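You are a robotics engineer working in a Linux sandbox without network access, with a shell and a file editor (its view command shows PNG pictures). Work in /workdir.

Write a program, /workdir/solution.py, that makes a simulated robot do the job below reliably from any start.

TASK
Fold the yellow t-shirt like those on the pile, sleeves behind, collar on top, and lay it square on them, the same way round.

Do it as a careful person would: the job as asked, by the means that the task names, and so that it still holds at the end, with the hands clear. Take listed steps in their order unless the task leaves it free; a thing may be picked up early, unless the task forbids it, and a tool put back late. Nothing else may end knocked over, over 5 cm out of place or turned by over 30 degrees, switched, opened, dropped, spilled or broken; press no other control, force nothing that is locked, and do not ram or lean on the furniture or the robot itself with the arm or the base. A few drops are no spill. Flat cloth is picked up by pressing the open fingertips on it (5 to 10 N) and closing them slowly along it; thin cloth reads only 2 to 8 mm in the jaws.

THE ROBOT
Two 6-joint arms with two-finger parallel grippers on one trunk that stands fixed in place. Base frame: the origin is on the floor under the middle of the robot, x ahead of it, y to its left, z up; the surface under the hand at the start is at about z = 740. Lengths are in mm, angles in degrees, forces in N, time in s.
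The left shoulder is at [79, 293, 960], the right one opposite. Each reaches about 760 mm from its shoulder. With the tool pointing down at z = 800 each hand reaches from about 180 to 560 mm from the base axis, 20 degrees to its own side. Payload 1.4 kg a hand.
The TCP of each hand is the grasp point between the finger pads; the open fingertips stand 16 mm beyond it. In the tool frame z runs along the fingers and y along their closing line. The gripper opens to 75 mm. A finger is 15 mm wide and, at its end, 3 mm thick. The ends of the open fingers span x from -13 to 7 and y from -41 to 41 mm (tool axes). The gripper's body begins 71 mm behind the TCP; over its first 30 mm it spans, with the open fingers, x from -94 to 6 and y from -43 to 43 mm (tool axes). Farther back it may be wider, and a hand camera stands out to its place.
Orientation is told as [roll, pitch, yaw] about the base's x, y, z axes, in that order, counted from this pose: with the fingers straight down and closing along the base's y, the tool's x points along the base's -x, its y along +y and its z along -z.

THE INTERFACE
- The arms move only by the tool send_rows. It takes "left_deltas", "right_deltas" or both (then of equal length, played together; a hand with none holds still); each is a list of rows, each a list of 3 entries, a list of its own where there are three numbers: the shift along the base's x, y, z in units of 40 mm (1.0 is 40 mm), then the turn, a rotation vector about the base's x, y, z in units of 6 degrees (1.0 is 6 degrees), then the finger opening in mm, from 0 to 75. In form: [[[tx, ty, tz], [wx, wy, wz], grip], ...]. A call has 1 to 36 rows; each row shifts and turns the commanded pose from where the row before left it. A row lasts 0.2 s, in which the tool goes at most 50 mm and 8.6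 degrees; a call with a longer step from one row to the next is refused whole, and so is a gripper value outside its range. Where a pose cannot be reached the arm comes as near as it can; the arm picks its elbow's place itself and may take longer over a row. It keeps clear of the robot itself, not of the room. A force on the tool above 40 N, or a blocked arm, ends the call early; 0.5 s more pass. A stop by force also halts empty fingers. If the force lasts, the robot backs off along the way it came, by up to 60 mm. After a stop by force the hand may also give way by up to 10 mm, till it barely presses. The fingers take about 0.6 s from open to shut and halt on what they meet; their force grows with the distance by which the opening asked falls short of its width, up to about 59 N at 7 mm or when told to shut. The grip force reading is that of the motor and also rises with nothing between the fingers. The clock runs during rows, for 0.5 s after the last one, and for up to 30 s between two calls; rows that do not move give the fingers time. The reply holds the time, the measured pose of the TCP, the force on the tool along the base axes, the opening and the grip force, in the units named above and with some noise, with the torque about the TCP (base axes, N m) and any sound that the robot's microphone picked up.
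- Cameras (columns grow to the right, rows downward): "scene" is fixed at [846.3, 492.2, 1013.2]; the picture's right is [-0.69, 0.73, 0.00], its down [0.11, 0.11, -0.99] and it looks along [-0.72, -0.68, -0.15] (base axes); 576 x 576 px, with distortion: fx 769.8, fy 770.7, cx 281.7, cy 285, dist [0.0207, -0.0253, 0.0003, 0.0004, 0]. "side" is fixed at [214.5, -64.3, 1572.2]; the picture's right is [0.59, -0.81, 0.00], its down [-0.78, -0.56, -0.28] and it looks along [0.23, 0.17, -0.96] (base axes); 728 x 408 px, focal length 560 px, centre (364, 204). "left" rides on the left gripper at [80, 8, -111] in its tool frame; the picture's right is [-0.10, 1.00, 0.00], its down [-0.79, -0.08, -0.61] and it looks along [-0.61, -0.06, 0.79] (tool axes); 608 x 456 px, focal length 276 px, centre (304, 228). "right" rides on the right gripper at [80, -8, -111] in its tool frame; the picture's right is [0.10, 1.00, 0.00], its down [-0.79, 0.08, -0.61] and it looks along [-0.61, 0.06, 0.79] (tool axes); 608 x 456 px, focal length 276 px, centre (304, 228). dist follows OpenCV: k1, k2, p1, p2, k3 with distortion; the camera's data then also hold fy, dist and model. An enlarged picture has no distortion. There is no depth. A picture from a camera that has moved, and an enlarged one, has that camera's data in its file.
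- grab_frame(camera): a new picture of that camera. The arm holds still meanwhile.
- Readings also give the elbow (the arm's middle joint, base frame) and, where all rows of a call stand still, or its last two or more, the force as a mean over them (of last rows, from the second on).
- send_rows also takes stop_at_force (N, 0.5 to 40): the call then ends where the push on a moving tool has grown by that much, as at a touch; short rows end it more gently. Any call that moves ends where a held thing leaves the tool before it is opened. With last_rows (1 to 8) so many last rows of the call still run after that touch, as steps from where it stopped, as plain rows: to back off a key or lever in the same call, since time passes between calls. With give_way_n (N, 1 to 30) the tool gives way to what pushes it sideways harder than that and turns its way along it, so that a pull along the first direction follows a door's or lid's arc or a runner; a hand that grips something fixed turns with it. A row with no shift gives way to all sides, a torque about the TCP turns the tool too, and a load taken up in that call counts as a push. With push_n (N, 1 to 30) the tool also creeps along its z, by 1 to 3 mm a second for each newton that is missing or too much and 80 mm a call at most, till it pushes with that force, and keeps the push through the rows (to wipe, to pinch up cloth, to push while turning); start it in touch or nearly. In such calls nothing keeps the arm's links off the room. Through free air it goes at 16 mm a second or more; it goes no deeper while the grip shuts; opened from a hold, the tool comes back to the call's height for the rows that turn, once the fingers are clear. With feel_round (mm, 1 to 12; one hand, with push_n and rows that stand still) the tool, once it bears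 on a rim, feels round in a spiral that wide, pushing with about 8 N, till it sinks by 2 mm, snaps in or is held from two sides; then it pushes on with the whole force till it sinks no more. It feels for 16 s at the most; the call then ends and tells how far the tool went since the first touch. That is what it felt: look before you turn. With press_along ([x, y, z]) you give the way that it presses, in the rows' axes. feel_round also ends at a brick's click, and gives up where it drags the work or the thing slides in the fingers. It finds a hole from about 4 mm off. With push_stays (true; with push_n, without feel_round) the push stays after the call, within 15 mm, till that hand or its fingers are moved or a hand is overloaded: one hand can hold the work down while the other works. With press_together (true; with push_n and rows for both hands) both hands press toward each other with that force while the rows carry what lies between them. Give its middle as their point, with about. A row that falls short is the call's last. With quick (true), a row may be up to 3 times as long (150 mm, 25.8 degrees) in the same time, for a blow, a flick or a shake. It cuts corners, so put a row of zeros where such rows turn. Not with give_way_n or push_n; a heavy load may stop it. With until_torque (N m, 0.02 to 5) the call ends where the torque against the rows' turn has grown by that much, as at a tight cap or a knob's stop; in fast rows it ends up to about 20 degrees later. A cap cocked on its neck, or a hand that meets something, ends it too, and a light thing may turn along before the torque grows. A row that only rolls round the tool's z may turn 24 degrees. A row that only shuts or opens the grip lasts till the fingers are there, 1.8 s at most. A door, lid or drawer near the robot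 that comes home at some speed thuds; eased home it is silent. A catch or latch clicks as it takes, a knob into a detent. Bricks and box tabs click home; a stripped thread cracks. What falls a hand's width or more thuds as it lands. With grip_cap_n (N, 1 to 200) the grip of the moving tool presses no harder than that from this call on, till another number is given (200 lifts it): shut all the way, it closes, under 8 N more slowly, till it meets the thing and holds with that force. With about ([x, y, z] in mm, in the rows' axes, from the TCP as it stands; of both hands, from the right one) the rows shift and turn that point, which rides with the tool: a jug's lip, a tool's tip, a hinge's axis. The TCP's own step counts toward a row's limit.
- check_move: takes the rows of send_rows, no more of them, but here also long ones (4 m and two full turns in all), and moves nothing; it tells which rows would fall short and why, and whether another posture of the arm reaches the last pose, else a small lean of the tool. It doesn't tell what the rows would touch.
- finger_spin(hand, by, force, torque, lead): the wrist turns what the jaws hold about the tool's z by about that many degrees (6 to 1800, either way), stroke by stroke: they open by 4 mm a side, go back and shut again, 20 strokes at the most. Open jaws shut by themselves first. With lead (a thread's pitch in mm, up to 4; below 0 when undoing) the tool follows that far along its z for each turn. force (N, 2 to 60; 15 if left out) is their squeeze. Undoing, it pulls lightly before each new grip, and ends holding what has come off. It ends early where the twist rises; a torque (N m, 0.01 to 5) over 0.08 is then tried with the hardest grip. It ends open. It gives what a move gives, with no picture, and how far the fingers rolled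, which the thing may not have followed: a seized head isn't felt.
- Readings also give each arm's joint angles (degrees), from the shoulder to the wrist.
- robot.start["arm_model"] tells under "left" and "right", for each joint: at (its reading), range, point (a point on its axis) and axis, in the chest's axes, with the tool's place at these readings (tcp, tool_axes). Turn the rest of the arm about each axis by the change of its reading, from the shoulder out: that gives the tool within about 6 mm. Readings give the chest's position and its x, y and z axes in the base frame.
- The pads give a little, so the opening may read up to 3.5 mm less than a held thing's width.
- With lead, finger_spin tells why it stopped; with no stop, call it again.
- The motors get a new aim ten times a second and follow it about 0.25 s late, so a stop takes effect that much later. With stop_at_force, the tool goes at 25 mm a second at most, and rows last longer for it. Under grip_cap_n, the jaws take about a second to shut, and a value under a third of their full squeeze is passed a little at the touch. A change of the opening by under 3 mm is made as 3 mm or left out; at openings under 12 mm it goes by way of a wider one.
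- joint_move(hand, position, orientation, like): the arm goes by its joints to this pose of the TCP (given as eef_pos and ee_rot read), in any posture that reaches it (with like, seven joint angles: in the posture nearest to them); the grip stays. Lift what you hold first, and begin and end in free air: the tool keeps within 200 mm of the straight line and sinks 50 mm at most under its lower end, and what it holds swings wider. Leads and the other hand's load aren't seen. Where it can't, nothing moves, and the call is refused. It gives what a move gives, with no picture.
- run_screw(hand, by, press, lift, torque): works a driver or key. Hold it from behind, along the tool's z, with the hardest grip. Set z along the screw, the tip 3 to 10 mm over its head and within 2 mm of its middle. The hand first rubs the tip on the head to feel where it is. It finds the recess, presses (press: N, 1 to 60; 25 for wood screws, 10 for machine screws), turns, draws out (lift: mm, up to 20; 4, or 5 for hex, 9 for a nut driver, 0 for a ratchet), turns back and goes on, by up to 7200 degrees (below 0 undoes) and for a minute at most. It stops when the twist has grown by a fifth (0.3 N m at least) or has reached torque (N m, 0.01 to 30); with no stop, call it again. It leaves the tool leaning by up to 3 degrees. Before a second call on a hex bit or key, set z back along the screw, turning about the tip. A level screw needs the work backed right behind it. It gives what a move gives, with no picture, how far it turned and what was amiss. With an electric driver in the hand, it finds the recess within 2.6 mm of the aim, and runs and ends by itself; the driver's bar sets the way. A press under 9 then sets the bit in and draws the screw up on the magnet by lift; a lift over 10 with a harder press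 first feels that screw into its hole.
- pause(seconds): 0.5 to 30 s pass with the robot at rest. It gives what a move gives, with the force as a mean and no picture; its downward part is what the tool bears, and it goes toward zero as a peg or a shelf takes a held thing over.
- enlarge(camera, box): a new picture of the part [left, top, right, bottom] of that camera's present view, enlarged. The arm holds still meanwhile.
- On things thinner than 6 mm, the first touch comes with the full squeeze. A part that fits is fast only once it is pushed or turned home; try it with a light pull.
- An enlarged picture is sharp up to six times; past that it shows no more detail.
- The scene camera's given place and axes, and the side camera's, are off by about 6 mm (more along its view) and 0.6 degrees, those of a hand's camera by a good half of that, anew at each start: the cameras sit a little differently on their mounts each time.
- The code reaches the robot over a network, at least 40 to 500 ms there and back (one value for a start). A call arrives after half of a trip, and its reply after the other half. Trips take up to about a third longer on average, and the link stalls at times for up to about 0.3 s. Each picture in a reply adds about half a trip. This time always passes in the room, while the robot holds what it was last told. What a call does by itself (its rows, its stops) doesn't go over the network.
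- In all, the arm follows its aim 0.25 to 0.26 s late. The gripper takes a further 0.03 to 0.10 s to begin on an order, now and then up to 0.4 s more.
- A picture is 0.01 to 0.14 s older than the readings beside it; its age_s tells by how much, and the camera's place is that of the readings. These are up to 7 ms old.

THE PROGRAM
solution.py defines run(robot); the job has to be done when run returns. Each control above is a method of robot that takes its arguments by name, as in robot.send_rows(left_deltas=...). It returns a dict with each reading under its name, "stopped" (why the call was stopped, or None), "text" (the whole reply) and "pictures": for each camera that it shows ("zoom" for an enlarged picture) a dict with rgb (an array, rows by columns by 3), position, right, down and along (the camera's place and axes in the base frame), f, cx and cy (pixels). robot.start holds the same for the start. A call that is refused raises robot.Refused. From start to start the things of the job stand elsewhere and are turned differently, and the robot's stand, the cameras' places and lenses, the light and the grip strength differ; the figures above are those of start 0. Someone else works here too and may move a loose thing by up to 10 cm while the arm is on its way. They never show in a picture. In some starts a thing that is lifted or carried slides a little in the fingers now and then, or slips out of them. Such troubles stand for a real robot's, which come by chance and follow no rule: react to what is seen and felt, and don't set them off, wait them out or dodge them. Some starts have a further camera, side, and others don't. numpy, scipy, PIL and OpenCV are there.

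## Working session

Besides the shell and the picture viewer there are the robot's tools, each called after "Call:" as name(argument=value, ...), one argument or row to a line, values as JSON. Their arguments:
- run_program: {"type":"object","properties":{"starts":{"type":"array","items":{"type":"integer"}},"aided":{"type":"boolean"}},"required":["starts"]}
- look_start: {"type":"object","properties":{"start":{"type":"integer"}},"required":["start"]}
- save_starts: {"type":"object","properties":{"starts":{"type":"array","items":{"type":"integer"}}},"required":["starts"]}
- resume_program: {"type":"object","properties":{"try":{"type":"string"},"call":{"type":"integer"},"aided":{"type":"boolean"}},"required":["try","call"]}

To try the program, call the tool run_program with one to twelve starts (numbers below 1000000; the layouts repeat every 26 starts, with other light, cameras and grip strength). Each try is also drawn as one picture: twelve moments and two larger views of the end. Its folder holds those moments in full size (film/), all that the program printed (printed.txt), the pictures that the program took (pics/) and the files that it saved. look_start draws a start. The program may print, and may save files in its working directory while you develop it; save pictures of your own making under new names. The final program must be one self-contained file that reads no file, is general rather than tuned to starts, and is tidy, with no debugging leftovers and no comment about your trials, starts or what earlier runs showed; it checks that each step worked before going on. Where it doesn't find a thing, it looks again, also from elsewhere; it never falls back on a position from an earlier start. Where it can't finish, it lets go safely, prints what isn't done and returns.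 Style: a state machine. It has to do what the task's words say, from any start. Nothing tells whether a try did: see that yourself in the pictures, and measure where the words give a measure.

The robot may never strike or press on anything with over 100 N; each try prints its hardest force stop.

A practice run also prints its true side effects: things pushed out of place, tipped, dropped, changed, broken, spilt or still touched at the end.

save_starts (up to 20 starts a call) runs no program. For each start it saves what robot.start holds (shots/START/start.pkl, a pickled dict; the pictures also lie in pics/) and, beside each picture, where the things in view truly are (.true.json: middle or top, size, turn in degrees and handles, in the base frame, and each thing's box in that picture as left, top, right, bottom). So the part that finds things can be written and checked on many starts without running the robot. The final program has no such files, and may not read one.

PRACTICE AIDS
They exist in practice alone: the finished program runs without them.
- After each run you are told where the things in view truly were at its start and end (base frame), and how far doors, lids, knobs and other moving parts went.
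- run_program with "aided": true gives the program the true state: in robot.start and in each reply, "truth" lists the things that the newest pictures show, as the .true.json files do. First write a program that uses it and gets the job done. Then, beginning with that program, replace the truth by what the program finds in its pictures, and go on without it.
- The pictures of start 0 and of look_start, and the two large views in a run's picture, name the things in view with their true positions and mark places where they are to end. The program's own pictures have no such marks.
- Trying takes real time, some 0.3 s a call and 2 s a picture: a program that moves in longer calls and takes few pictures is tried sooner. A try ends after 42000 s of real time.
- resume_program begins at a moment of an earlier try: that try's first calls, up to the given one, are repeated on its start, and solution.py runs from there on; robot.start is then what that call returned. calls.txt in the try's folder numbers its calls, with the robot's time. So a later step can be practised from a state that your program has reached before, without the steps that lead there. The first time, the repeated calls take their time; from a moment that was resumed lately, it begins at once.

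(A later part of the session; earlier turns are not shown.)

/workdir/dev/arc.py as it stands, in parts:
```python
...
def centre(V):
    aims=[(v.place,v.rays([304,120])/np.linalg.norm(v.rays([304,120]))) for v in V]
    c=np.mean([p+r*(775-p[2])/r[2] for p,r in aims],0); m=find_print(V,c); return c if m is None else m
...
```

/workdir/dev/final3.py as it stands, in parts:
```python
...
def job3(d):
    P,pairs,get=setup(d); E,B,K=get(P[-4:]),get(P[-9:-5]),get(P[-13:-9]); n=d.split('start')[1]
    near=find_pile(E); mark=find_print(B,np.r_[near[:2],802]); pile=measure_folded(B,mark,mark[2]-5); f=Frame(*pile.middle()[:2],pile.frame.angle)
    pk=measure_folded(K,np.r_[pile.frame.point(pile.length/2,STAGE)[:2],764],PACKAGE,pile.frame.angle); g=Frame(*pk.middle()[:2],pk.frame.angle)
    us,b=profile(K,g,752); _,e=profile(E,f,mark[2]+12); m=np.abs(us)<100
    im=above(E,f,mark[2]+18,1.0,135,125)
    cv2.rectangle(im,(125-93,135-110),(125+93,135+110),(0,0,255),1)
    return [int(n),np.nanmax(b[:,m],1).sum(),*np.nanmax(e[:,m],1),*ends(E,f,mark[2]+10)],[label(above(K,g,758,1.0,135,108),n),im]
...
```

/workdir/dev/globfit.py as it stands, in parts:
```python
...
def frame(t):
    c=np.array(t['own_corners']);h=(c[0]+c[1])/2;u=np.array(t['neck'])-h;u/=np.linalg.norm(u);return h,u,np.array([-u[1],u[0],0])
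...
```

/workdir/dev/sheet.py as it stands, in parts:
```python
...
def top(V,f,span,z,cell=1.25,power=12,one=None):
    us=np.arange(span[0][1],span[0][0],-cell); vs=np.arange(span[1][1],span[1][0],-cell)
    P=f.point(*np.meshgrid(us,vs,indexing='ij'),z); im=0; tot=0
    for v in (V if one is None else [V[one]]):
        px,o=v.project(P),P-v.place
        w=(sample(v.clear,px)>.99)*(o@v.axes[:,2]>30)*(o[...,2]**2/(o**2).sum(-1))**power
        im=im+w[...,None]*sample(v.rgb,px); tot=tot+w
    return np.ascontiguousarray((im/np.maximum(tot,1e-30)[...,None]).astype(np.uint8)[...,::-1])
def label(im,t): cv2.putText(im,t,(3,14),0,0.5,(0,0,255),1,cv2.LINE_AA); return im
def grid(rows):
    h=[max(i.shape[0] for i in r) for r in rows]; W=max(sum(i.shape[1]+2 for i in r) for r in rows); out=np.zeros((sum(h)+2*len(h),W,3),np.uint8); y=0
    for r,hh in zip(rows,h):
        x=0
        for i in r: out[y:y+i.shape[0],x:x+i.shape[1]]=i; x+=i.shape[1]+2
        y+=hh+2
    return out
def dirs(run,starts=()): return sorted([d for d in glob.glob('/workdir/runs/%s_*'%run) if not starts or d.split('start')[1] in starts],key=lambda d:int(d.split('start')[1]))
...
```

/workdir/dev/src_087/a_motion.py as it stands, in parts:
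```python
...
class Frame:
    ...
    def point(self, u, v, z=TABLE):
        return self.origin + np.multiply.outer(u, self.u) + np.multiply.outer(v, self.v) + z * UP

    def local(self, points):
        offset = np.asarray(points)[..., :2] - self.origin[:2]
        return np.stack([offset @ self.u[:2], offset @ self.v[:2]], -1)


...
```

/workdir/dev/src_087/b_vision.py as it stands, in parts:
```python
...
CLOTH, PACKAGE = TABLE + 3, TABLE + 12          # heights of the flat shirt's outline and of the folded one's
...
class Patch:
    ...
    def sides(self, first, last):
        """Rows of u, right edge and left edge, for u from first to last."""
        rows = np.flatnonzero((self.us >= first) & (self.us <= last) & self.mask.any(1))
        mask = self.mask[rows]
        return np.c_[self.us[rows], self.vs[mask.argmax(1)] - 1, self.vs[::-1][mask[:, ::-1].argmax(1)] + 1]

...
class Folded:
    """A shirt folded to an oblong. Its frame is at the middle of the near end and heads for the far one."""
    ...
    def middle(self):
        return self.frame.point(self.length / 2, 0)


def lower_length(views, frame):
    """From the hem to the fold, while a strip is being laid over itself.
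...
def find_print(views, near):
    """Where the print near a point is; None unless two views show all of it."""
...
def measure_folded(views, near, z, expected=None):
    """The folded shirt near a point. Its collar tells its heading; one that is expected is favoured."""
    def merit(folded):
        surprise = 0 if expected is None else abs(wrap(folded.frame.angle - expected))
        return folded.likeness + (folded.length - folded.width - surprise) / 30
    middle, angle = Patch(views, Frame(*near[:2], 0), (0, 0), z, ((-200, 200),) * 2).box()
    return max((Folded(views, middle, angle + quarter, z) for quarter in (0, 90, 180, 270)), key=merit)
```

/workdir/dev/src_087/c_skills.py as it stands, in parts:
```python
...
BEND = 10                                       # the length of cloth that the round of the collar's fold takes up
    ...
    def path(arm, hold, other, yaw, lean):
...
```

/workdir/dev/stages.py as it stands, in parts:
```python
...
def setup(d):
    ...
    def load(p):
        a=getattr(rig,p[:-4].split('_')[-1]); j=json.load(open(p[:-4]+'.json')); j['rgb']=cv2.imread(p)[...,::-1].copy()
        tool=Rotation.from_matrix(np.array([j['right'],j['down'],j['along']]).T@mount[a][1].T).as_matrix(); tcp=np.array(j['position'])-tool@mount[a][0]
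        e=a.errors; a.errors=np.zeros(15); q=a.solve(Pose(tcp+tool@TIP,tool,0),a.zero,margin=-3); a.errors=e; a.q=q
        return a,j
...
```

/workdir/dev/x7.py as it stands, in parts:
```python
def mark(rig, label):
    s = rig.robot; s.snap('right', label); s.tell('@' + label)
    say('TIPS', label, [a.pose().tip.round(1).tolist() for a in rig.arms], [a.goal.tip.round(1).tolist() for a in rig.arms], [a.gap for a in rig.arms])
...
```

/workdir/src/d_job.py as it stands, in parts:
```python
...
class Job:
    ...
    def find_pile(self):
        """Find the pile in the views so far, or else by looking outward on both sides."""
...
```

```bash
cd /workdir && cat dev/final.py dev/len21.py dev/retry.py; cat src/b_vision.py | sed -n 1,366p
```

```text
"""final.py RUN...: outline of the pile before and after, each side from the views above that side"""
import sys; sys.path.insert(0,'/workdir/dev')
from stages import *
def profile(V,f,z):
    us=np.arange(-125,126,2.); vs=np.arange(0,150,1.); out=[]
    for side in (-1,1):
        W=sorted(V,key=lambda v:abs(f.local(v.place)[1]-side*95))[:2]; E=[]
        for v in W:
            Q=f.point(*np.meshgrid(us,side*vs,indexing='ij'),z); c,b=v.shows(Q)
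            c=cv2.morphologyEx(c.astype(np.uint8),cv2.MORPH_OPEN,np.ones((3,3),np.uint8)).astype(bool)
            k=np.where(c.any(1),len(vs)-1-c[:,::-1].argmax(1),0); ok=b[np.arange(len(us)),np.minimum(k+3,len(vs)-1)]&c.any(1)
            E.append(np.where(ok,vs[k]+.5,np.nan))
        out.append(np.fmin(*E))
    return us,np.array(out)
def ends(V,f,z):
    p=Patch(V,f,(0,0),z,((-200,200),(-200,200))); e=p.ends(-85,85); return -e[:,1].min(),e[:,2].max()
def job(d):
    P,pairs,get=setup(d); E,B=get(P[-4:]),get(P[-9:-5]); n=d.split('start')[1]
    near=find_pile(E); mark=find_print(B,np.r_[near[:2],802]); pile=measure_folded(B,mark,mark[2]-5); f=Frame(*pile.middle()[:2],pile.frame.angle)
    us,b=profile(B,f,mark[2]-10); _,e=profile(E,f,mark[2]+12); m=np.abs(us)<100
    return [int(n),*np.nanmax(b[:,m],1),*ends(B,f,mark[2]-8),*np.nanmax(e[:,m],1),*np.nanmedian(e[:,np.abs(us)<80],1),*ends(E,f,mark[2]+10)]
if __name__=='__main__':
    A=np.array(Pool(2).map(job,[d for r in sys.argv[1:] for d in dirs(r)]))
    A=np.c_[A,A[:,1]+A[:,2],A[:,3]+A[:,4],A[:,5]+A[:,6],A[:,7]+A[:,8],A[:,9]+A[:,10]]
    fmt='%s pile R%.0f L%.0f N%.0f F%.0f | end max R%.0f L%.0f median R%.0f L%.0f N%.0f F%.0f | pile %.0fx%.0f end %.0f(%.0f)x%.0f'
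    for a in A: print(fmt%(int(a[0]),*a[1:]))
    print(fmt%('mean',*A[:,1:].mean(0))); print(fmt%('sd  ',*A[:,1:].std(0)))
import sys; sys.path.insert(0,'/workdir/dev')
from stages import *
def one(d):
    P,pairs,get=setup(d); last=max(k for k,p in enumerate(P) if 'left' in p)
    z=lambda p:json.load(open(p[:-4]+'.json'))['position'][2]
    high=[k for k in range(last) if 'left' in P[k] and z(P[k])>1000][-1]; S=pairs(P[high-2:high+2])
    s=Folded(S,np.array([468,5,743.]),0,CLOTH,300); A=pairs(P[last:last+2]); low=lower_length(A,s.frame)
    R=[p for p in P[last+2:] if z(p)>1010]; K=get(R[:4]); pk=measure_folded(K,s.frame.point(93,0),PACKAGE,180)
    return '%s layout %d strip %.0f formed %.0f package %.0f fold at %.0f'%(d[-4:],int(d[-4:])%26,s.length,s.length-BEND-low,pk.length,s.frame.local(pk.frame.origin)[0]),[label(top(S,s.frame,((-120,460),(-140,140)),745,2.9),d[-4:]),cv2.resize(A[0].rgb[:300,60:550,::-1],(327,200)),top(K,s.frame,((-120,240),(-140,140)),757,1.8)]
R=Pool(2).map(one,dirs('088')+dirs('081',['3037']))
for r in R: print(r[0])
cv2.imwrite('/workdir/dev/v.jpg',grid([R[1][1]+R[0][1]]),[cv2.IMWRITE_JPEG_QUALITY,88])
import sys; sys.path.insert(0,'/workdir/dev')
from stages import *
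from arc import centre
rows=[]
for spec in sys.argv[1:]:
    d=dirs(spec[:3],[spec[4:]])[0]; P,pairs,get=setup(d); last=max(k for k,p in enumerate(P) if 'left' in p)
    z=lambda p:json.load(open(p[:-4]+'.json'))['position'][2]
    Q=P[last+2:]; k=0; row=[]
    while k<len(Q):
        if z(Q[k])>1010:
            V=get(Q[k:k+4]); m=centre(V); k+=4
            if m[2]<790: pk=measure_folded(V,m,PACKAGE); K=V; print(Q[k-4][-13:-10],'package',pk.middle()[:2],'%.0f %.0fx%.0f'%(pk.frame.angle,pk.length,pk.width))
        else:
            v=get([Q[k]])[0]; o=v.arm.pose(v.q); k+=1
            if o.axes[2,2]>-.9:
                e=lambda p:np.median(p.sides(.49*pk.length-15,.49*pk.length+15)[:,1])
                try: de=e(Patch([v],pk.frame,(110,0),CLOTH))-e(pk.patch)
                except Trouble: de=np.nan
                print(Q[k-1][-13:-10],'   scoop look',o.tip,o.axes[:,2]*10,'missing %.2f'%pk.patch.missing(v),'edge',de)
                row+=[label(above(K,Frame(*pk.middle()[:2],pk.frame.angle),760,1.5,135,112),spec[4:]),cv2.resize(v.rgb[:330],(300,163))]
    rows.append(row)
cv2.imwrite('/workdir/dev/v.jpg',grid(rows),[cv2.IMWRITE_JPEG_QUALITY,88])


# ---------------------------------------------------------------- seeing

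CLOTH, PACKAGE = TABLE + 3, TABLE + 12          # heights of the flat shirt's outline and of the folded one's
# Half of a t-shirt's outline as (along from the hem, across from the middle): hem corner,
# armpit, lower and upper end of the sleeve, shoulder, collar. It is fitted to what is seen.
PATTERN = np.array([(0, 166.5), (262, 167), (246.5, 204.5), (341, 264), (405.5, 152), (441, 62)])
# The top edge from the middle outward, as (across, along from the collar's tips).
COLLAR_LINE = np.array([(0, -12), (25, -10), (38, -5), (51, 0), (62, -7), (152, -43)])
HAND_MASK = np.array([(304, 178), (326, 188), (345, 235), (404, 290), (412, 322), (492, 332), (500, 456),
                      (108, 456), (116, 332), (196, 322), (204, 290), (263, 235), (282, 188)])
IS_CLOTH = 0.42                                 # of the way from the table's colour to the shirt's
ERROR_SPREAD = np.array([1.5, 1.5, 1.5, 3, 3, 3] + [0.4] * 3 + [3] * 3 + [6] * 3)


def yellowness(rgb):
    """Green over blue: unlike red, it also tells overexposed cloth from a table in warm light."""
    image = cv2.GaussianBlur(rgb, (0, 0), 0.8).astype(np.float32)
    return (image[..., 1] - image[..., 2]) / (image.max(2) + 25)


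def sample(image, pixels, outside=0.0):
    pixels = np.asarray(pixels, np.float32) - 0.5
    return cv2.remap(image, pixels[..., 0], pixels[..., 1], cv2.INTER_LINEAR, borderValue=outside)


class View:
    """A picture from a hand's camera, with its place corrected by the arm's calibration."""

    def __init__(self, rig, arm, picture):
        self.arm, self.q, self.rgb = arm, arm.q.copy(), picture["rgb"]
        self.focal, self.centre = picture["f"], np.array([picture["cx"], picture["cy"]])
        tcp, tool, _, _ = arm.chain(self.q)
        self.mount_place = tool.T @ (np.array(picture["position"]) - tcp)
        self.mount_axes = tool.T @ np.array([picture["right"], picture["down"], picture["along"]]).T
        self.yellow = yellowness(self.rgb)
        self.locate()
        self.clear = self.unhidden(rig.other(arm))

    def placed(self, errors):
        tcp, tool, _, _ = self.arm.true_chain(self.q, errors)
        return tcp + tool @ (self.mount_place + errors[9:12]), tool @ from_rotvec(errors[6:9]) @ self.mount_axes

    def locate(self):
        self.place, self.axes = self.placed(self.arm.errors)

    def project(self, points, placed=None):
        place, axes = placed or (self.place, self.axes)
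        local = (points - place) @ axes
        return self.centre + self.focal * local[..., :2] / np.maximum(local[..., 2:], 1.0)

    def rays(self, pixels):
        flat = (np.asarray(pixels, float) - self.centre) / self.focal
        return np.concatenate([flat, np.ones_like(flat[..., :1])], -1) @ self.axes.T

    def cloth(self, pixels):
        """How much a grid of pixels looks like cloth: 0 is the bare table and 1 the shirt."""
        bare, cloth = self.arm.tones
        return (sample(self.yellow, pixels) - bare) / (cloth - bare)

    def sees(self, points):
        return (sample(self.clear, self.project(points)) > 0.99) & ((points - self.place) @ self.axes[:, 2] > 30)

    def shows(self, points):
        """For a grid of points: where the picture shows cloth, and where it shows something else."""
        seen, cloth = self.sees(points), self.cloth(self.project(points)) > IS_CLOTH
        return seen & cloth, seen & ~cloth

    def unhidden(self, other):
        """1 where neither the camera's own shut hand nor the other arm is in the way."""
        clear = np.ones(self.yellow.shape, np.uint8)
        cv2.fillPoly(clear, [HAND_MASK], 0)
        tcp, tool, joints, _ = other.true_chain(other.q)
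        body = tcp + tool @ (-44, 0, -85)
        limbs = [(tcp + tool @ TIP, body, 14, 66), (body, joints[4], 66, 50), (joints[4], joints[3], 50, 50),
                 (body, tcp + tool @ (85, 0, -111), 22, 28), (joints[3], joints[2], 48, 52)]
        rays = self.rays(np.stack(np.meshgrid(np.arange(2, clear.shape[1], 4), np.arange(2, clear.shape[0], 4)), -1))
        rays /= np.linalg.norm(rays, axis=-1, keepdims=True)
        free = np.ones(rays.shape[:2], bool)
        for start, end, first, last in limbs:
            for t in np.linspace(0, 1, 9):
                offset = start + t * (end - start) - self.place
                free &= offset @ offset - np.maximum(rays @ offset, 0) ** 2 > (first + t * (last - first)) ** 2
        return clear * cv2.resize(free.astype(np.float32), clear.shape[::-1], interpolation=cv2.INTER_NEAREST)

    def edges(self, points, normals, reach):
        """Where the cloth ends near the points, along their outward normals.

        Gives the indices of the points with a clear edge, the edges' pixels and their normals."""
        pixels = self.project(points)
        along = self.project(points + np.cross(UP, normals)) - pixels
        along /= np.linalg.norm(along, axis=1)[:, None] + 1e-9
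        across = np.c_[-along[:, 1], along[:, 0]]
        scale = ((self.project(points + normals) - pixels) * across).sum(1)
        across *= np.sign(scale)[:, None]
        width = np.clip(np.abs(scale) * reach, 2, 60)
        steps = np.arange(-int(width.max()) - 3, int(width.max()) + 3.1, 0.5)
        lines = pixels[:, None] + across[:, None] * steps[None, :, None]
        cloth, clear = self.cloth(lines), sample(self.clear, lines)
        drop = (cloth[:, :-12] - cloth[:, 12:]) * (np.minimum(clear[:, :-12], clear[:, 12:]) > 0.99)
        drop *= np.abs(steps[6:-6]) <= width[:, None]
        best = drop.argmax(1)
        found = np.flatnonzero((drop.max(1) > 0.5) & ((points - self.place) @ self.axes[:, 2] > 30))
        offsets = []
        for i in found:
            ramp = cloth[i, best[i]:best[i] + 13]
            middle = (ramp[0] + ramp[-1]) / 2
            k = np.argmax(ramp < middle)
            offsets.append(steps[best[i] + k - 1] + 0.5 * (ramp[k - 1] - middle) / (ramp[k - 1] - ramp[k]))
        return found, pixels[found] + across[found] * np.array(offsets)[:, None], across[found]


def balance(views):
    """Find how yellow the bare table and the cloth are to each camera, from its views of the work area."""
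    points = Frame(0, 0, 0).point(*np.meshgrid(np.arange(200, 720, 5), np.arange(-500, 501, 5)), CLOTH)
    for arm in {view.arm for view in views}:
        tones = np.concatenate([sample(view.yellow, view.project(points))[view.sees(points)]
                                for view in views if view.arm is arm])
        split = np.percentile(tones, (5, 95)).mean()
        bare = np.median(tones[tones <= split])
        arm.tones = bare, max(np.median(tones[tones >= split]), bare + 0.15)


class Plan:
    """The views merged into one picture of a level plane, seen from above."""
    CELL, X0, Y0, SHAPE = 2.5, 80.0, -820.0, (340, 580)

    def __init__(self, views, z=CLOTH):
        rows, columns = np.indices(self.SHAPE)
        self.points = np.stack([self.X0 + rows * self.CELL, self.Y0 + columns * self.CELL, np.full(self.SHAPE, z)], -1)
        total, cloth = np.zeros(self.SHAPE), np.zeros(self.SHAPE)
        for view in views:
            pixels, offset = view.project(self.points), self.points - view.place
            weight = sample(view.clear, pixels) * (offset @ view.axes[:, 2] > 30)
            weight = weight * (offset[..., 2] ** 2 / (offset ** 2).sum(-1)) ** 2
            total += weight
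            cloth += weight * np.clip(2.5 * (view.cloth(pixels) - IS_CLOTH) + 0.5, 0, 1)
        self.seen = total > 0.01
        self.cloth = cloth / np.maximum(total, 1e-6) * self.seen


def outline(pattern):
    """The closed outline of a shirt, in its own (u, v)."""
    return np.r_[pattern, pattern[::-1] * (1, -1)]


def outline_samples(pattern):
    """Points along the shirt's straight edges and their outward normals, in (u, v)."""
    def edges(corners):
        return list(zip(corners, np.roll(corners, -1, 0)))
    points, normals = [], []
    for (a, b), (nominal_a, nominal_b) in zip(edges(outline(pattern)), edges(outline(PATTERN))):
        length = np.linalg.norm(nominal_b - nominal_a)
        if min(nominal_a[0], nominal_b[0]) < PATTERN[-1, 0]:
            t = np.arange(7, length - 6, 7) / length
            points.append(a + t[:, None] * (b - a))
            normals.append(np.tile((b - a)[::-1] * (-1, 1) / np.linalg.norm(b - a), (len(t), 1)))
    return np.concatenate(points), np.concatenate(normals)


def match_pattern(plan):
    """The frame in which a flat shirt best covers the cloth seen, and how well (1 is exact)."""
    signed = cv2.resize(((2 * plan.cloth - 1) * plan.seen).astype(np.float32), None, fx=0.5, fy=0.5,
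                        interpolation=cv2.INTER_AREA)
    cell, half, best = 2 * plan.CELL, 80, (-np.inf, None)
    for angle in range(-180, 180, 4):
        corners = Frame(0, 0, angle).point(*(outline(PATTERN) - (220, 0)).T)
        body = np.zeros((2 * half + 1, 2 * half + 1), np.uint8)
        cv2.fillPoly(body, [np.round(corners[:, 1::-1] / cell + half).astype(np.int32)], 1)
        kernel = 2.0 * body - cv2.dilate(body, np.ones((13, 13), np.uint8))
        score = cv2.filter2D(signed, -1, kernel.astype(np.float32), borderType=cv2.BORDER_CONSTANT)
        row, column = np.unravel_index(score.argmax(), score.shape)
        if score[row, column] / np.abs(kernel).sum() > best[0]:
            middle = np.array([plan.X0 + row * cell, plan.Y0 + column * cell]) - 220 * heading(angle)[:2]
            best = score[row, column] / np.abs(kernel).sum(), Frame(*middle, angle)
    return best[1], best[0]


def fit_shirt(views, frame, pattern, calibrate):
    """Fit the flat shirt's frame to the views; with calibrate, also its pattern and the arms' errors.

    Gives the frame, the pattern and the share of the outline that was found where it should be."""
    arms = list(dict.fromkeys(view.arm for view in views)) if calibrate else []
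    state = np.r_[frame.origin[:2], frame.angle, np.zeros(11 * calibrate), *[arm.errors for arm in arms]]
    spread = np.r_[np.full(11 * calibrate, 1.5), np.tile(ERROR_SPREAD, len(arms))]

    def unpack(state):
        shape = PATTERN + np.r_[0, state[3:14]].reshape(-1, 2) if calibrate else pattern
        errors = {arm: state[14 + 15 * k:29 + 15 * k] for k, arm in enumerate(arms)}
        return Frame(*state[:3]), shape, errors

    def misses(state, matches):
        frame, shape, errors = unpack(state)
        points = frame.point(*outline_samples(shape)[0].T, CLOTH)
        parts = [((view.project(points[found], view.placed(errors[view.arm]) if calibrate else None) - pixels)
                  * across).sum(1) for view, (found, pixels, across) in zip(views, matches)]
        return np.concatenate(parts)

    for reach in (50, 35, 20, 10, 6) if calibrate else (25, 12, 6):
        frame, shape, _ = unpack(state)
        points, normals = outline_samples(shape)
        matches = [view.edges(frame.point(*points.T, CLOTH), frame.point(*normals.T, 0) - frame.origin, reach)
                   for view in views]
        if sum(len(found) for found, _, _ in matches) < 20:
            return frame, shape, 0.0
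        for _ in range(2):
            miss = misses(state, matches)
            jacobian = np.array([(misses(state + 0.01 * unit, matches) - miss) / 0.01 for unit in np.eye(len(state))]).T
            weight = 0.25 / (1 + (miss / (0.25 * reach)) ** 2)
            prior = np.r_[0.01, 0.01, 0.25, spread ** -2.0]
            state = state - np.linalg.solve(jacobian.T @ (jacobian * weight[:, None]) + np.diag(prior),
                                            jacobian.T @ (weight * miss) + prior * np.r_[0, 0, 0, state[3:]])
        for arm, errors in unpack(state)[2].items():
            arm.errors = errors
        for view in views:
            view.locate()
    frame, shape, _ = unpack(state)
    agreeing = np.concatenate([found for found, _, _ in matches])[np.abs(misses(state, matches)) < 3]
    return frame, shape, len(set(agreeing.tolist())) / len(points)


class Patch:
    """The footprint of a piece of cloth in a frame: what no view shows to be bare."""
    CELL = 2.0

    def __init__(self, views, frame, inside, z=CLOTH, span=((-100, 540), (-320, 320))):
        self.frame = frame
        self.us, self.vs = (np.arange(low, high + 1, self.CELL) for low, high in span)
        self.points = frame.point(*np.meshgrid(self.us, self.vs, indexing="ij"), z)
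        cloth, bare = np.any([view.shows(self.points) for view in views], 0)
        solid = cv2.morphologyEx((cloth & ~bare).astype(np.uint8), cv2.MORPH_OPEN, np.ones((3, 3), np.uint8))
        seed = (inside[1] - self.vs[0]) / self.CELL, (inside[0] - self.us[0]) / self.CELL
        contours = [c for c in cv2.findContours(solid, cv2.RETR_EXTERNAL, cv2.CHAIN_APPROX_NONE)[0]
                    if cv2.contourArea(c) > 1500]
        if not contours:
            raise Trouble("the shirt is not where it should be")
        contour = max(contours, key=lambda c: cv2.pointPolygonTest(c, seed, True))
        self.mask = cv2.drawContours(np.zeros_like(solid), [contour], 0, 1, -1).astype(bool)

    def missing(self, view):
        """The share of the footprint's rim that a later view finds bare. Print and glare amid cloth do not count."""
        depth = self.CELL * cv2.distanceTransform(self.mask.astype(np.uint8), cv2.DIST_L2, 3)
        cloth, other = view.shows(self.points * (1, 1, 0) + CLOTH * UP)
        rim, covered = (depth > 12) & (depth < 26) & (cloth | other), (cloth & self.mask).astype(np.uint8)
        if covered.any():
            cv2.fillConvexPoly(covered, cv2.convexHull(cv2.findNonZero(covered)), 1)
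        return (rim & (covered == 0)).sum() / max(rim.sum(), 1)

    def sides(self, first, last):
        """Rows of u, right edge and left edge, for u from first to last."""
        rows = np.flatnonzero((self.us >= first) & (self.us <= last) & self.mask.any(1))
        mask = self.mask[rows]
        return np.c_[self.us[rows], self.vs[mask.argmax(1)] - 1, self.vs[::-1][mask[:, ::-1].argmax(1)] + 1]

    def ends(self, first, last):
        """Rows of v, near edge and far edge, for v from first to last."""
        columns = np.flatnonzero((self.vs >= first) & (self.vs <= last) & self.mask.any(0))
        mask = self.mask[:, columns]
        return np.c_[self.vs[columns], self.us[mask.argmax(0)] - 1, self.us[::-1][mask[::-1].argmax(0)] + 1]

    def box(self):
        """The middle of the smallest rectangle round the footprint, and the heading of one of its sides."""
        rows, columns = np.nonzero(self.mask)
        middle, _, angle = cv2.minAreaRect(np.float32(np.c_[self.us[rows], self.vs[columns]]))
        return self.frame.point(*middle), self.frame.angle + angle

    def collar(self):
        """The far end taken as a collar: u of its tips, and its likeness.

        The likeness is by how much a collar fits the end better than a straight edge does."""
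        def misfit(v, end):
            line = np.polyfit(v, end, 1)
            return np.abs(end - np.polyval(line, v)).mean(), line[1]
        far = np.median(self.ends(-np.inf, np.inf)[:, 2])
        middle = np.median(self.sides(far - 90, far - 40)[:, 1:].mean(1))
        fits = []
        for centre in middle + np.arange(-25, 26):
            v, _, end = self.ends(centre - 74, centre + 74).T
            if len(v) > 60:
                miss, tips = misfit(v - centre, end - np.interp(np.abs(v - centre), *COLLAR_LINE.T))
                fits.append((miss, tips, misfit(v - centre, end)[0] - miss))
        return min(fits)[1:] if fits else (far, -np.inf)


class Folded:
    """A shirt folded to an oblong. Its frame is at the middle of the near end and heads for the far one."""

    def __init__(self, views, middle, angle, z, half_length=200):
        span = (-half_length, half_length), (-220, 220)
        for _ in range(2):
            patch = Patch(views, Frame(*middle[:2], angle), (0, 0), z, span)
            near, far = np.median(patch.ends(-np.inf, np.inf)[:, 1:], 0)
            if far - near < 110:
                raise Trouble("the shirt does not look folded")
            u, right, left = patch.sides(near + 20, far - 35).T
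            slope, offset = np.polyfit(u, (right + left) / 2, 1)
            v, end, _ = patch.ends(offset + slope * near - 60, offset + slope * near + 60).T
            share = 150.0 ** 2 / (150.0 ** 2 + (far - near) ** 2)       # a short oblong also goes by its end
            middle = patch.frame.point((near + far) / 2, offset + slope * (near + far) / 2)
            angle += np.degrees(np.arctan((1 - share) * slope - share * np.polyfit(v, end, 1)[0]))
        self.frame = Frame(*(middle + (np.median(end) - (near + far) / 2) * heading(angle))[:2], wrap(angle))
        self.patch = Patch(views, self.frame, (100, 0), z, ((-60, 2 * half_length), span[1]))
        self.length, self.likeness = self.patch.collar()
        self.width = float(np.median(left - right))

    def middle(self):
        return self.frame.point(self.length / 2, 0)


def lower_length(views, frame):
    """From the hem to the fold, while a strip is being laid over itself.

    Each hand sees its own side. Glare can only shorten a measure, so the longer one counts for more."""
    us, lengths = np.arange(-50.0, 320.0), []
    for view in views:
        cloth, _ = view.shows(frame.point(*np.meshgrid(us, view.arm.side * np.arange(10, 71, 4)), PACKAGE))
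        cloth = cv2.morphologyEx(cloth.astype(np.uint8), cv2.MORPH_OPEN, np.ones((1, 9), np.uint8))
        lengths.append(np.median(us[::-1][cloth[:, ::-1].argmax(1)]) - np.median(us[cloth.argmax(1)]))
    return max(np.mean(lengths), max(lengths) - 5)


def sight_print(view, near):
    """The direction in which a view shows the round blue print of a shirt's front near a point, or None."""
    def grown(cells):
        return cv2.dilate(disc, np.ones((2 * cells + 1,) * 2, np.uint8))
    steps = np.arange(-150, 151, 1.5)
    points = Frame(*near[:2], 0).point(*np.meshgrid(steps, steps, indexing="ij"), near[2])
    seen, cloth = view.sees(points), view.cloth(view.project(points))
    blue = seen & (cloth < -0.4)
    for contour in cv2.findContours(blue.astype(np.uint8), cv2.RETR_LIST, cv2.CHAIN_APPROX_NONE)[0]:
        disc = cv2.drawContours(np.zeros(blue.shape, np.uint8), [cv2.convexHull(contour)], 0, 1, -1)
        if not 800 < disc.sum() < 4000:
            continue
        if seen[grown(4) > disc].mean() > 0.97 and (cloth[grown(9) > grown(5)] > IS_CLOTH).mean() > 0.7:
            ray = points[disc > 0].mean(0) - view.place
            return ray / np.linalg.norm(ray)
    return None


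def find_print(views, near):
    """Where the print near a point is; None unless two views show all of it."""
    sights = [(view.place, sight_print(view, near)) for view in views]
    sights = [(place, np.eye(3) - np.outer(ray, ray)) for place, ray in sights if ray is not None]
    if len(sights) < 2:
        return None
    return np.linalg.solve(sum(across for _, across in sights), sum(across @ place for place, across in sights))


def find_pile(views):
    """About where the pile is, from the cloth round its print; None if no view shows it."""
    plan = Plan(views, TABLE + 55)
    radius = np.hypot(*(np.indices((61, 61)) - 30)) * plan.CELL
    ring, disc = (np.float32(part) / part.sum() for part in ((radius > 42) & (radius < 72), radius < 26))
    score = np.minimum(cv2.filter2D(np.float32(plan.cloth), -1, ring),
                       cv2.filter2D(np.float32(plan.seen * (1 - plan.cloth)), -1, disc))
    return plan.points[np.unravel_index(score.argmax(), score.shape)] if score.max() > 0.78 else None


def measure_folded(views, near, z, expected=None):
    """The folded shirt near a point. Its collar tells its heading; one that is expected is favoured."""
    def merit(folded):
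        surprise = 0 if expected is None else abs(wrap(folded.frame.angle - expected))
        return folded.likeness + (folded.length - folded.width - surprise) / 30
    middle, angle = Patch(views, Frame(*near[:2], 0), (0, 0), z, ((-200, 200),) * 2).box()
    return max((Folded(views, middle, angle + quarter, z) for quarter in (0, 90, 180, 270)), key=merit)
```

```bash
cd /workdir && cat dev/stages.py; python3 dev/retry.py 090_3075 090_3078 090_3084 088_3063
```

```text
"""stages.py RUN:START ...: every look at the strip and the package of clean runs"""
import sys,json; sys.path.insert(0,'/workdir/dev')
from sheet import *
from multiprocessing import Pool
def setup(d):
    n=d.split('start')[1]; st=pickle.load(open('/workdir/shots/%s/start.pkl'%n,'rb')); rig=Rig(FakeRobot(st)); mount={}
    for a in rig.arms:
        v=View(rig,a,st['pictures'][a.name]); mount[a]=v.mount_place,v.mount_axes
    def load(p):
        a=getattr(rig,p[:-4].split('_')[-1]); j=json.load(open(p[:-4]+'.json')); j['rgb']=cv2.imread(p)[...,::-1].copy()
        tool=Rotation.from_matrix(np.array([j['right'],j['down'],j['along']]).T@mount[a][1].T).as_matrix(); tcp=np.array(j['position'])-tool@mount[a][0]
        e=a.errors; a.errors=np.zeros(15); q=a.solve(Pose(tcp+tool@TIP,tool,0),a.zero,margin=-3); a.errors=e; a.q=q
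        return a,j
    P=[p for p in sorted(glob.glob(d+'/pics/*.png')) if '/000_' not in p]
    def pairs(ps):
        V=[]
        for k in range(0,len(ps),2):
            L=[load(p) for p in ps[k:k+2]]; V+=[View(rig,a,j) for a,j in L]
        return V
    V=pairs(P[:10]); balance(V); fit_shirt(V,match_pattern(Plan(V))[0],PATTERN,True)
    def get(ps):
        rig.left.q=rig.left.solve(rig.rest(rig.left),rig.left.zero); return [View(rig,*load(p)) for p in ps]
    return P,pairs,get
def above(V,f,z,cell=1.2,U=140,W=135):
    us=np.arange(U,-U,-cell); vs=np.arange(W,-W,-cell); Q=f.point(*np.meshgrid(us,vs,indexing='ij'),z); im=tot=0
    for v in V:
        px=v.project(Q); w=(sample(v.clear,px)>.99)*np.exp(-np.abs(f.local(v.place)[1]-vs)[None]/4-abs(f.local(v.place)[0])/8)
        im=im+w[...,None]*sample(v.rgb,px); tot=tot+w
    return np.ascontiguousarray((im/np.maximum(tot,1e-200)[...,None]).astype(np.uint8)[...,::-1])
def one(spec):
    d=dirs(spec[:3],[spec[4:]])[0]; P,pairs,get=setup(d); last=max(k for k,p in enumerate(P) if 'left' in p)
    z=lambda p:json.load(open(p[:-4]+'.json'))['position'][2]
    high=[k for k in range(last) if 'left' in P[k] and z(P[k])>1000][-1]
    ims=[label(top(pairs(P[high-2:high+2]),Frame(205,5,0),((0,520),(-140,140)),748,2.23),spec[4:])]
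    R=[p for p in P[last+2:] if z(p)>1010]
    for k in range(0,len(R),4):
        V=get(R[k:k+4]); aims=[(v.place,v.rays([304,120])/np.linalg.norm(v.rays([304,120]))) for v in V]
        c=np.mean([p+r*(775-p[2])/r[2] for p,r in aims],0); m=find_print(V,c); m=c if m is None else m
        if 790<m[2]<815 and k+4<len(R): continue
        pk=measure_folded(V,m,PACKAGE if m[2]<790 else 805)
        ims.append(label(above(V,Frame(*pk.middle()[:2],pk.frame.angle),764 if m[2]<790 else 825),'%.0fx%.0f'%(pk.length,pk.width)))
    return ims
if __name__=='__main__':
    cv2.imwrite('/workdir/dev/v.jpg',grid(Pool(4).map(one,sys.argv[1:])),[cv2.IMWRITE_JPEG_QUALITY,88])
219 package [ 297.5  -14.0] -178 231x164
250 package [ 302.6  -63.2] 19 229x162
284    scoop look [ 325.9 -151.8  829.2] [  -2.8    8.0   -5.4] missing 0.00 edge -6.0
308 package [ 297.1  -58.3] 21 224x158
325 package [ 299.4  -60.9] 21 225x152
359    scoop look [ 322.6 -134.8  828.1] [  -3.0    7.9   -5.4] missing 0.00 edge 4.0
216 package [ 337.4   -5.0] -176 223x188
247 package [ 427.0  -51.5] 1 223x188
281    scoop look [ 429.4 -157.7  832.5] [   0.0    8.4   -5.4] missing 0.00 edge -8.0
305 package [ 424.7  -60.0] 11 224x174
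322 package [ 427.8  -56.1] 3 220x178
356    scoop look [ 433.5 -150.9  830.9] [  -0.5    8.4   -5.4] missing 0.00 edge 10.0
214 package [ 313.6   -9.0] -179 189x180
244 package [ 453.6 -117.8] -29 242x184
273 package [ 556.4  -66.0] -30 243x182
307    scoop look [ 500.6 -156.8  833.9] [   4.3    7.3   -5.3] missing 0.00 edge -8.0
329 package [ 541.5  -77.1] -6 240x122
346 package [ 552.6  -67.2] -33 232x178
379    scoop look [ 504.7 -149.9  830.7] [   4.6    7.1   -5.4] missing 0.00 edge -6.0
229 package [ 333.9   -6.9] -177 152x182
260 package [ 444.5 -199.6] -2 247x180
294    scoop look [ 438.4 -300.4  828.8] [   2.1    8.2   -5.4] missing 0.00 edge 6.0
317 package [ 440.1 -206.5] -1 236x168
334 package [ 440.8 -205.1] 0 235x172
368    scoop look [ 444.1 -299.5  830.9] [   1.7    8.3   -5.3] missing 0.00 edge 20.0
376 package [ 440.8 -206.8] -1 236x168
393 package [ 441.0 -204.9] 0 235x172
426    scoop look [ 444.0 -299.5  829.9] [   1.6    8.3   -5.4] missing 0.00 edge 18.0
```

View /workdir/dev/v.jpg

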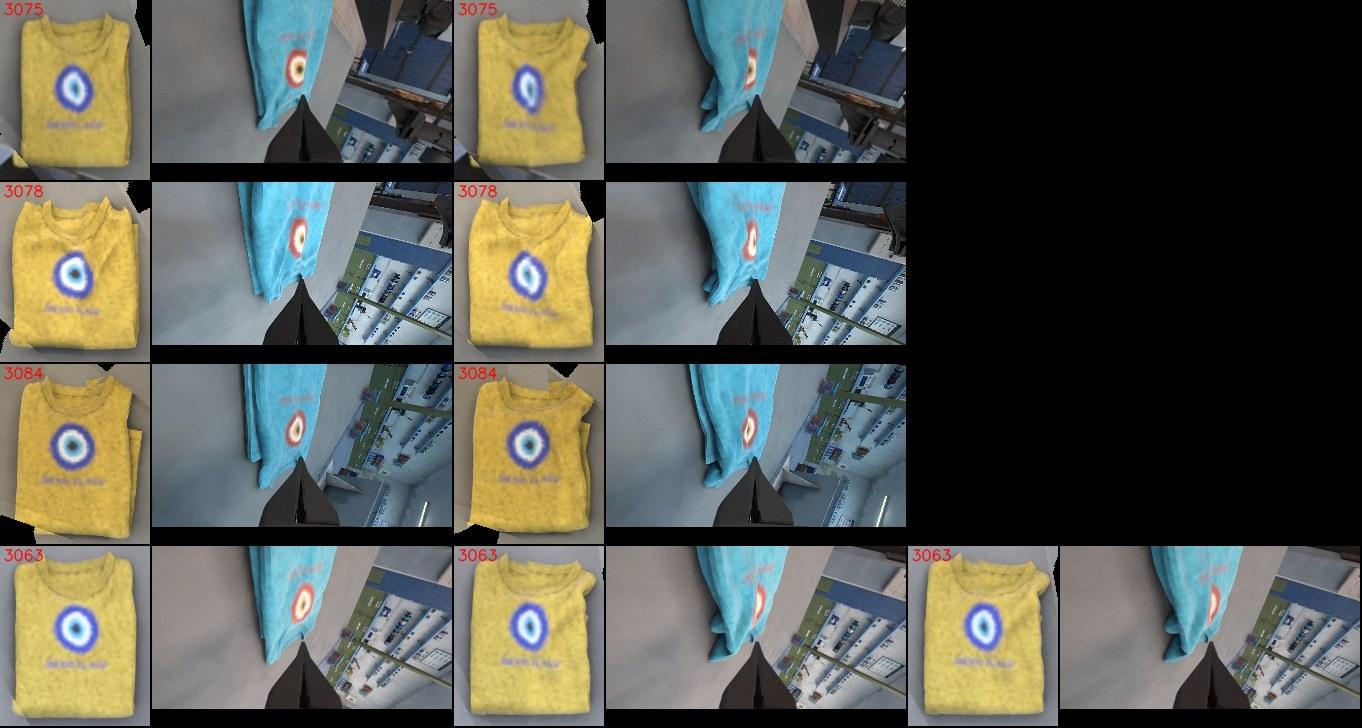

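```bash
cd /workdir && cat > dev/one75.py <<'EOF'
import sys; sys.path.insert(0,'/workdir/dev')
from final3 import *
d=dirs(sys.argv[1],[sys.argv[2]])[0]
P,pairs,get=setup(d); E,B,K=get(P[-4:]),get(P[-9:-5]),get(P[-13:-9])
a=E[0].arm; print('errors',a.errors, a.tones)
near=find_pile(E); mark=find_print(B,np.r_[near[:2],802]); pile=measure_folded(B,mark,mark[2]-5); print('pile',pile.middle(),pile.frame.angle,pile.length,pile.width,mark)
print('final mark',find_print(E,np.r_[near[:2],825]))
r,ims=job3(d); print(r)
last=max(k for k,p in enumerate(P) if 'left' in p); z=lambda p:json.load(open(p[:-4]+'.json'))['position'][2]
high=[k for k in range(last) if 'left' in P[k] and z(P[k])>1000][-1]; S=pairs(P[high-2:high+2]); s=Folded(S,np.array([468,5,743.]),0,CLOTH,300)
print('strip',s.length,s.width,s.patch.sides(10,420)[::25,1:].T.astype(int).tolist())
ims.append(top(S,s.frame,((-60,460),(-140,140)),745,1.93))
cv2.imwrite('/workdir/dev/v.jpg',grid([ims,[v.rgb[:330,80:540,::-1] for v in E[:3]],[v.rgb[:330,80:540,::-1] for v in (E[3],B[0],B[2])]]),[cv2.IMWRITE_JPEG_QUALITY,88])
EOF
python3 dev/one75.py 090 3075
```

```text
errors [   0.2    1.2   -1.0    1.0    0.5   -2.3   -0.3   -0.5    0.0   -2.4   -1.9   -2.4   -0.1   -1.7   -2.0] (np.float32(0.026770644), np.float32(0.3779797))
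pile [ 342.0 -419.6  740.0] 15.57513827954719 214.2861090909091 180.0 [ 330.3 -418.8  802.7]
final mark [ 341.8 -430.0  834.5]
[3075, np.float64(169.0), np.float64(91.5), np.float64(96.5), np.float64(115.0), np.float64(109.0)]
strip 443.2694840294841 162.0 [[-83, -81, -79, -81, -81, -81, -81, -81, -81], [77, 79, 81, 81, 81, 81, 83, 81, 79]]
```

View /workdir/dev/v.jpg

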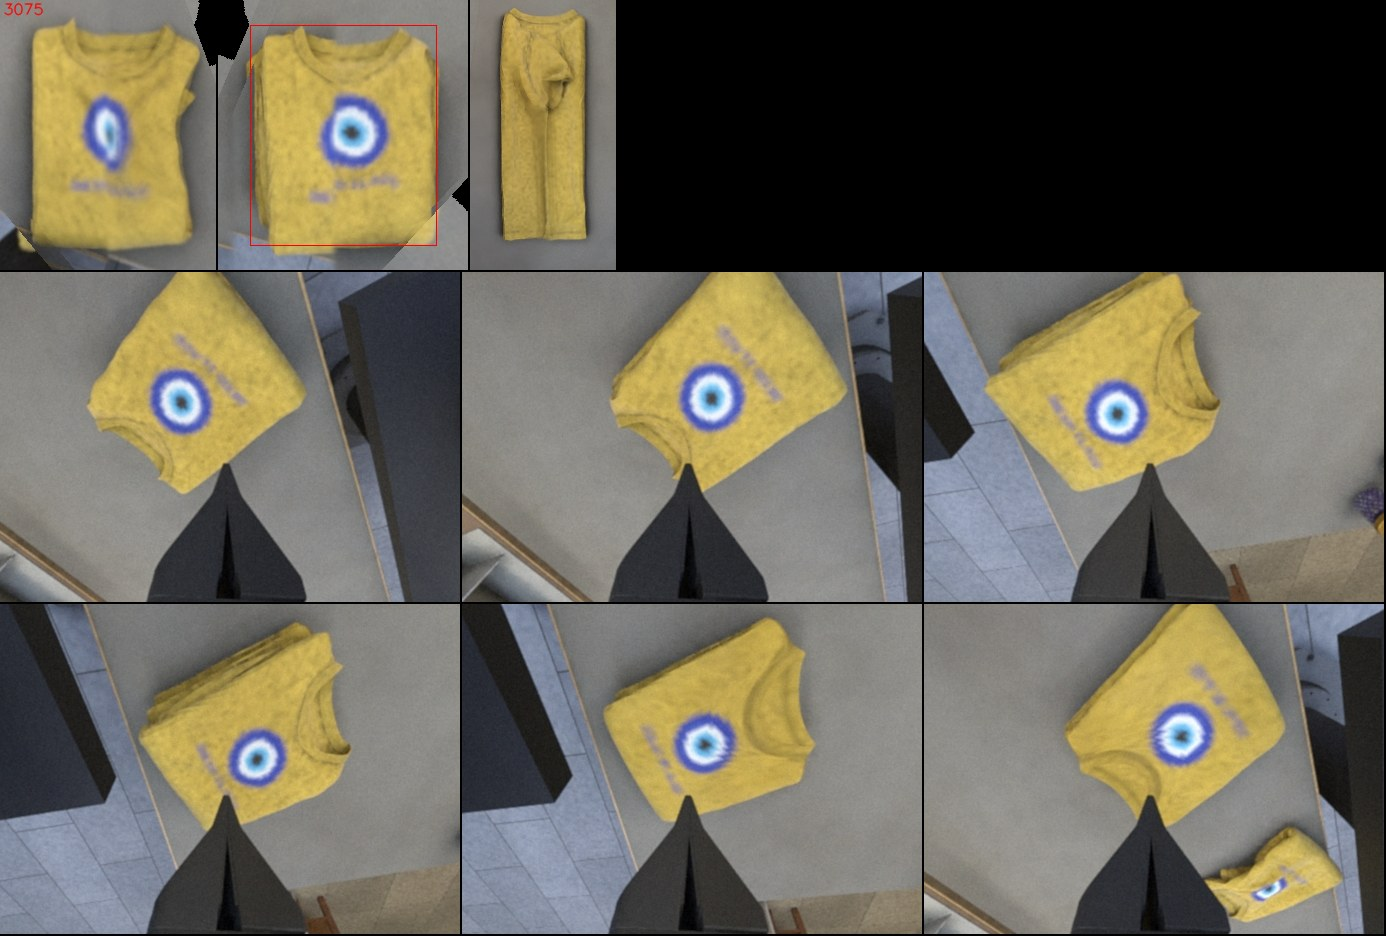

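```bash
cd /workdir && cat > dev/len22.py <<'EOF'
import sys; sys.path.insert(0,'/workdir/dev')
from stages import *
from arc import centre
def one(d):
    P,pairs,get=setup(d); last=max(k for k,p in enumerate(P) if 'left' in p)
    z=lambda p:json.load(open(p[:-4]+'.json'))['position'][2]
    high=[k for k in range(last) if 'left' in P[k] and z(P[k])>1000][-1]; S=pairs(P[high-2:high+2])
    s=Folded(S,np.array([468,5,743.]),0,CLOTH,300); A=pairs(P[last:last+2]); low=lower_length(A,s.frame)
    R=[p for p in P[last+2:] if z(p)>1010]; K=get(R[:4]); pk=measure_folded(K,s.frame.point(93,0),PACKAGE,180)
    m=find_print(K,np.r_[pk.middle()[:2],764]); K2=get(R[4:8]); c=centre(K2); p2=measure_folded(K2,c,PACKAGE)
    hem,sh=(np.median(s.patch.sides(*zone)[:,1:],0) for zone in ((15,70),(s.length-65,s.length-35)))
    return '%s lay %2d hem x %.0f strip %.0f hemW %.0f shW %.0f formed %.0f | pk %.0f fold at %.0f mid x %.0f print %.0f v %.0f | turned %.0fx%.0f print %.0f v %.0f'%(d[-4:],int(d[-4:])%26,s.frame.origin[0],s.length,np.ptp(hem),np.ptp(sh),s.length-BEND-low,pk.length,s.frame.local(pk.frame.origin)[0],pk.middle()[0],*pk.frame.local(m),p2.length,p2.width,*p2.frame.local(c)),[label(top(S,s.frame,((-120,460),(-140,140)),745,2.9),d[-4:]),cv2.resize(A[0].rgb[:300,60:550,::-1],(327,200)),cv2.resize(A[1].rgb[:300,60:550,::-1],(327,200)),top(K,s.frame,((-120,240),(-140,140)),757,1.8),cv2.resize(K[0].rgb[:330,60:550,::-1],(297,200))]
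D=dirs('088')+dirs('090'); R=Pool(2).map(one,D)
for r in R: print(r[0])
cv2.imwrite('/workdir/dev/v.jpg',grid([r[1] for r in R if r[0][:4] in ('3080','3084','3075','3079')]),[cv2.IMWRITE_JPEG_QUALITY,88])
EOF
python3 dev/len22.py
```

```text
3062 lay 20 hem x 260 strip 436 hemW 162 shW 176 formed 223 | pk 224 fold at 154 mid x 304 print 110 v 6 | turned 223x182 print 111 v 4
3063 lay 21 hem x 261 strip 448 hemW 166 shW 166 formed 228 | pk 154 fold at 150 mid x 334 print 135 v -1 | turned 247x180 print 134 v -3
3064 lay 22 hem x 260 strip 438 hemW 160 shW 166 formed 213 | pk 223 fold at 161 mid x 311 print 103 v 6 | turned 220x170 print 104 v 3
3065 lay 23 hem x 261 strip 442 hemW 172 shW 176 formed 228 | pk 232 fold at 181 mid x 326 print 119 v 1 | turned 231x186 print 120 v -0
3066 lay 24 hem x 255 strip 443 hemW 166 shW 170 formed 215 | pk 224 fold at 180 mid x 324 print 104 v 5 | turned 222x190 print 104 v 2
3067 lay 25 hem x 259 strip 443 hemW 160 shW 178 formed 212 | pk 211 fold at 185 mid x 339 print 102 v 3 | turned 211x178 print 100 v 1
3068 lay  0 hem x 262 strip 443 hemW 164 shW 168 formed 218 | pk 223 fold at 181 mid x 331 print 108 v 1 | turned 218x182 print 103 v 0
3069 lay  1 hem x 259 strip 439 hemW 162 shW 180 formed 211 | pk 222 fold at 181 mid x 330 print 104 v 3 | turned 218x184 print 101 v 1
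3070 lay  2 hem x 259 strip 443 hemW 161 shW 178 formed 207 | pk 221 fold at 181 mid x 330 print 101 v -8 | turned 215x176 print 97 v -9
3071 lay  3 hem x 256 strip 436 hemW 153 shW 168 formed 209 | pk 211 fold at 178 mid x 328 print 98 v 7 | turned 213x170 print 98 v 4
3072 lay  4 hem x 257 strip 440 hemW 164 shW 178 formed 219 | pk 224 fold at 177 mid x 322 print 107 v 5 | turned 220x184 print 106 v 3
3073 lay  5 hem x 257 strip 441 hemW 160 shW 168 formed 228 | pk 232 fold at 164 mid x 305 print 116 v 6 | turned 230x176 print 118 v 4
3074 lay  6 hem x 256 strip 442 hemW 154 shW 172 formed 213 | pk 218 fold at 180 mid x 328 print 98 v 2 | turned 217x180 print 97 v 2
3075 lay  7 hem x 259 strip 443 hemW 160 shW 160 formed 226 | pk 230 fold at 153 mid x 297 print 114 v 2 | turned 229x162 print 115 v 1
3076 lay  8 hem x 256 strip 443 hemW 162 shW 178 formed 217 | pk 218 fold at 184 mid x 332 print 104 v -3 | turned 217x188 print 100 v -5
3077 lay  9 hem x 257 strip 444 hemW 162 shW 162 formed 222 | pk 225 fold at 182 mid x 327 print 109 v 2 | turned 221x186 print 106 v -1
3078 lay 10 hem x 260 strip 444 hemW 176 shW 174 formed 225 | pk 224 fold at 189 mid x 337 print 110 v 4 | turned 223x188 print 104 v 1
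3079 lay 11 hem x 257 strip 440 hemW 158 shW 176 formed 216 | pk 220 fold at 178 mid x 326 print 101 v 0 | turned 217x178 print 100 v -2
3080 lay 12 hem x 258 strip 442 hemW 156 shW 170 formed 239 | pk 233 fold at 147 mid x 288 print 136 v -0 | turned 234x172 print 137 v -0
3081 lay 13 hem x 258 strip 445 hemW 176 shW 178 formed 223 | pk 227 fold at 185 mid x 330 print 113 v 5 | turned 225x182 print 111 v 3
3082 lay 14 hem x 259 strip 444 hemW 162 shW 168 formed 212 | pk 222 fold at 189 mid x 337 print 106 v 2 | turned 219x182 print 102 v -2
3083 lay 15 hem x 261 strip 440 hemW 168 shW 170 formed 221 | pk 224 fold at 157 mid x 306 print 107 v 8 | turned 222x174 print 109 v 5
3084 lay 16 hem x 259 strip 443 hemW 164 shW 166 formed 241 | pk 190 fold at 149 mid x 314 print 131 v 10 | turned 242x184 print 131 v 5
3085 lay 17 hem x 258 strip 443 hemW 168 shW 172 formed 225 | pk 214 fold at 175 mid x 327 print 109 v -2 | turned 223x186 print 108 v -3
```

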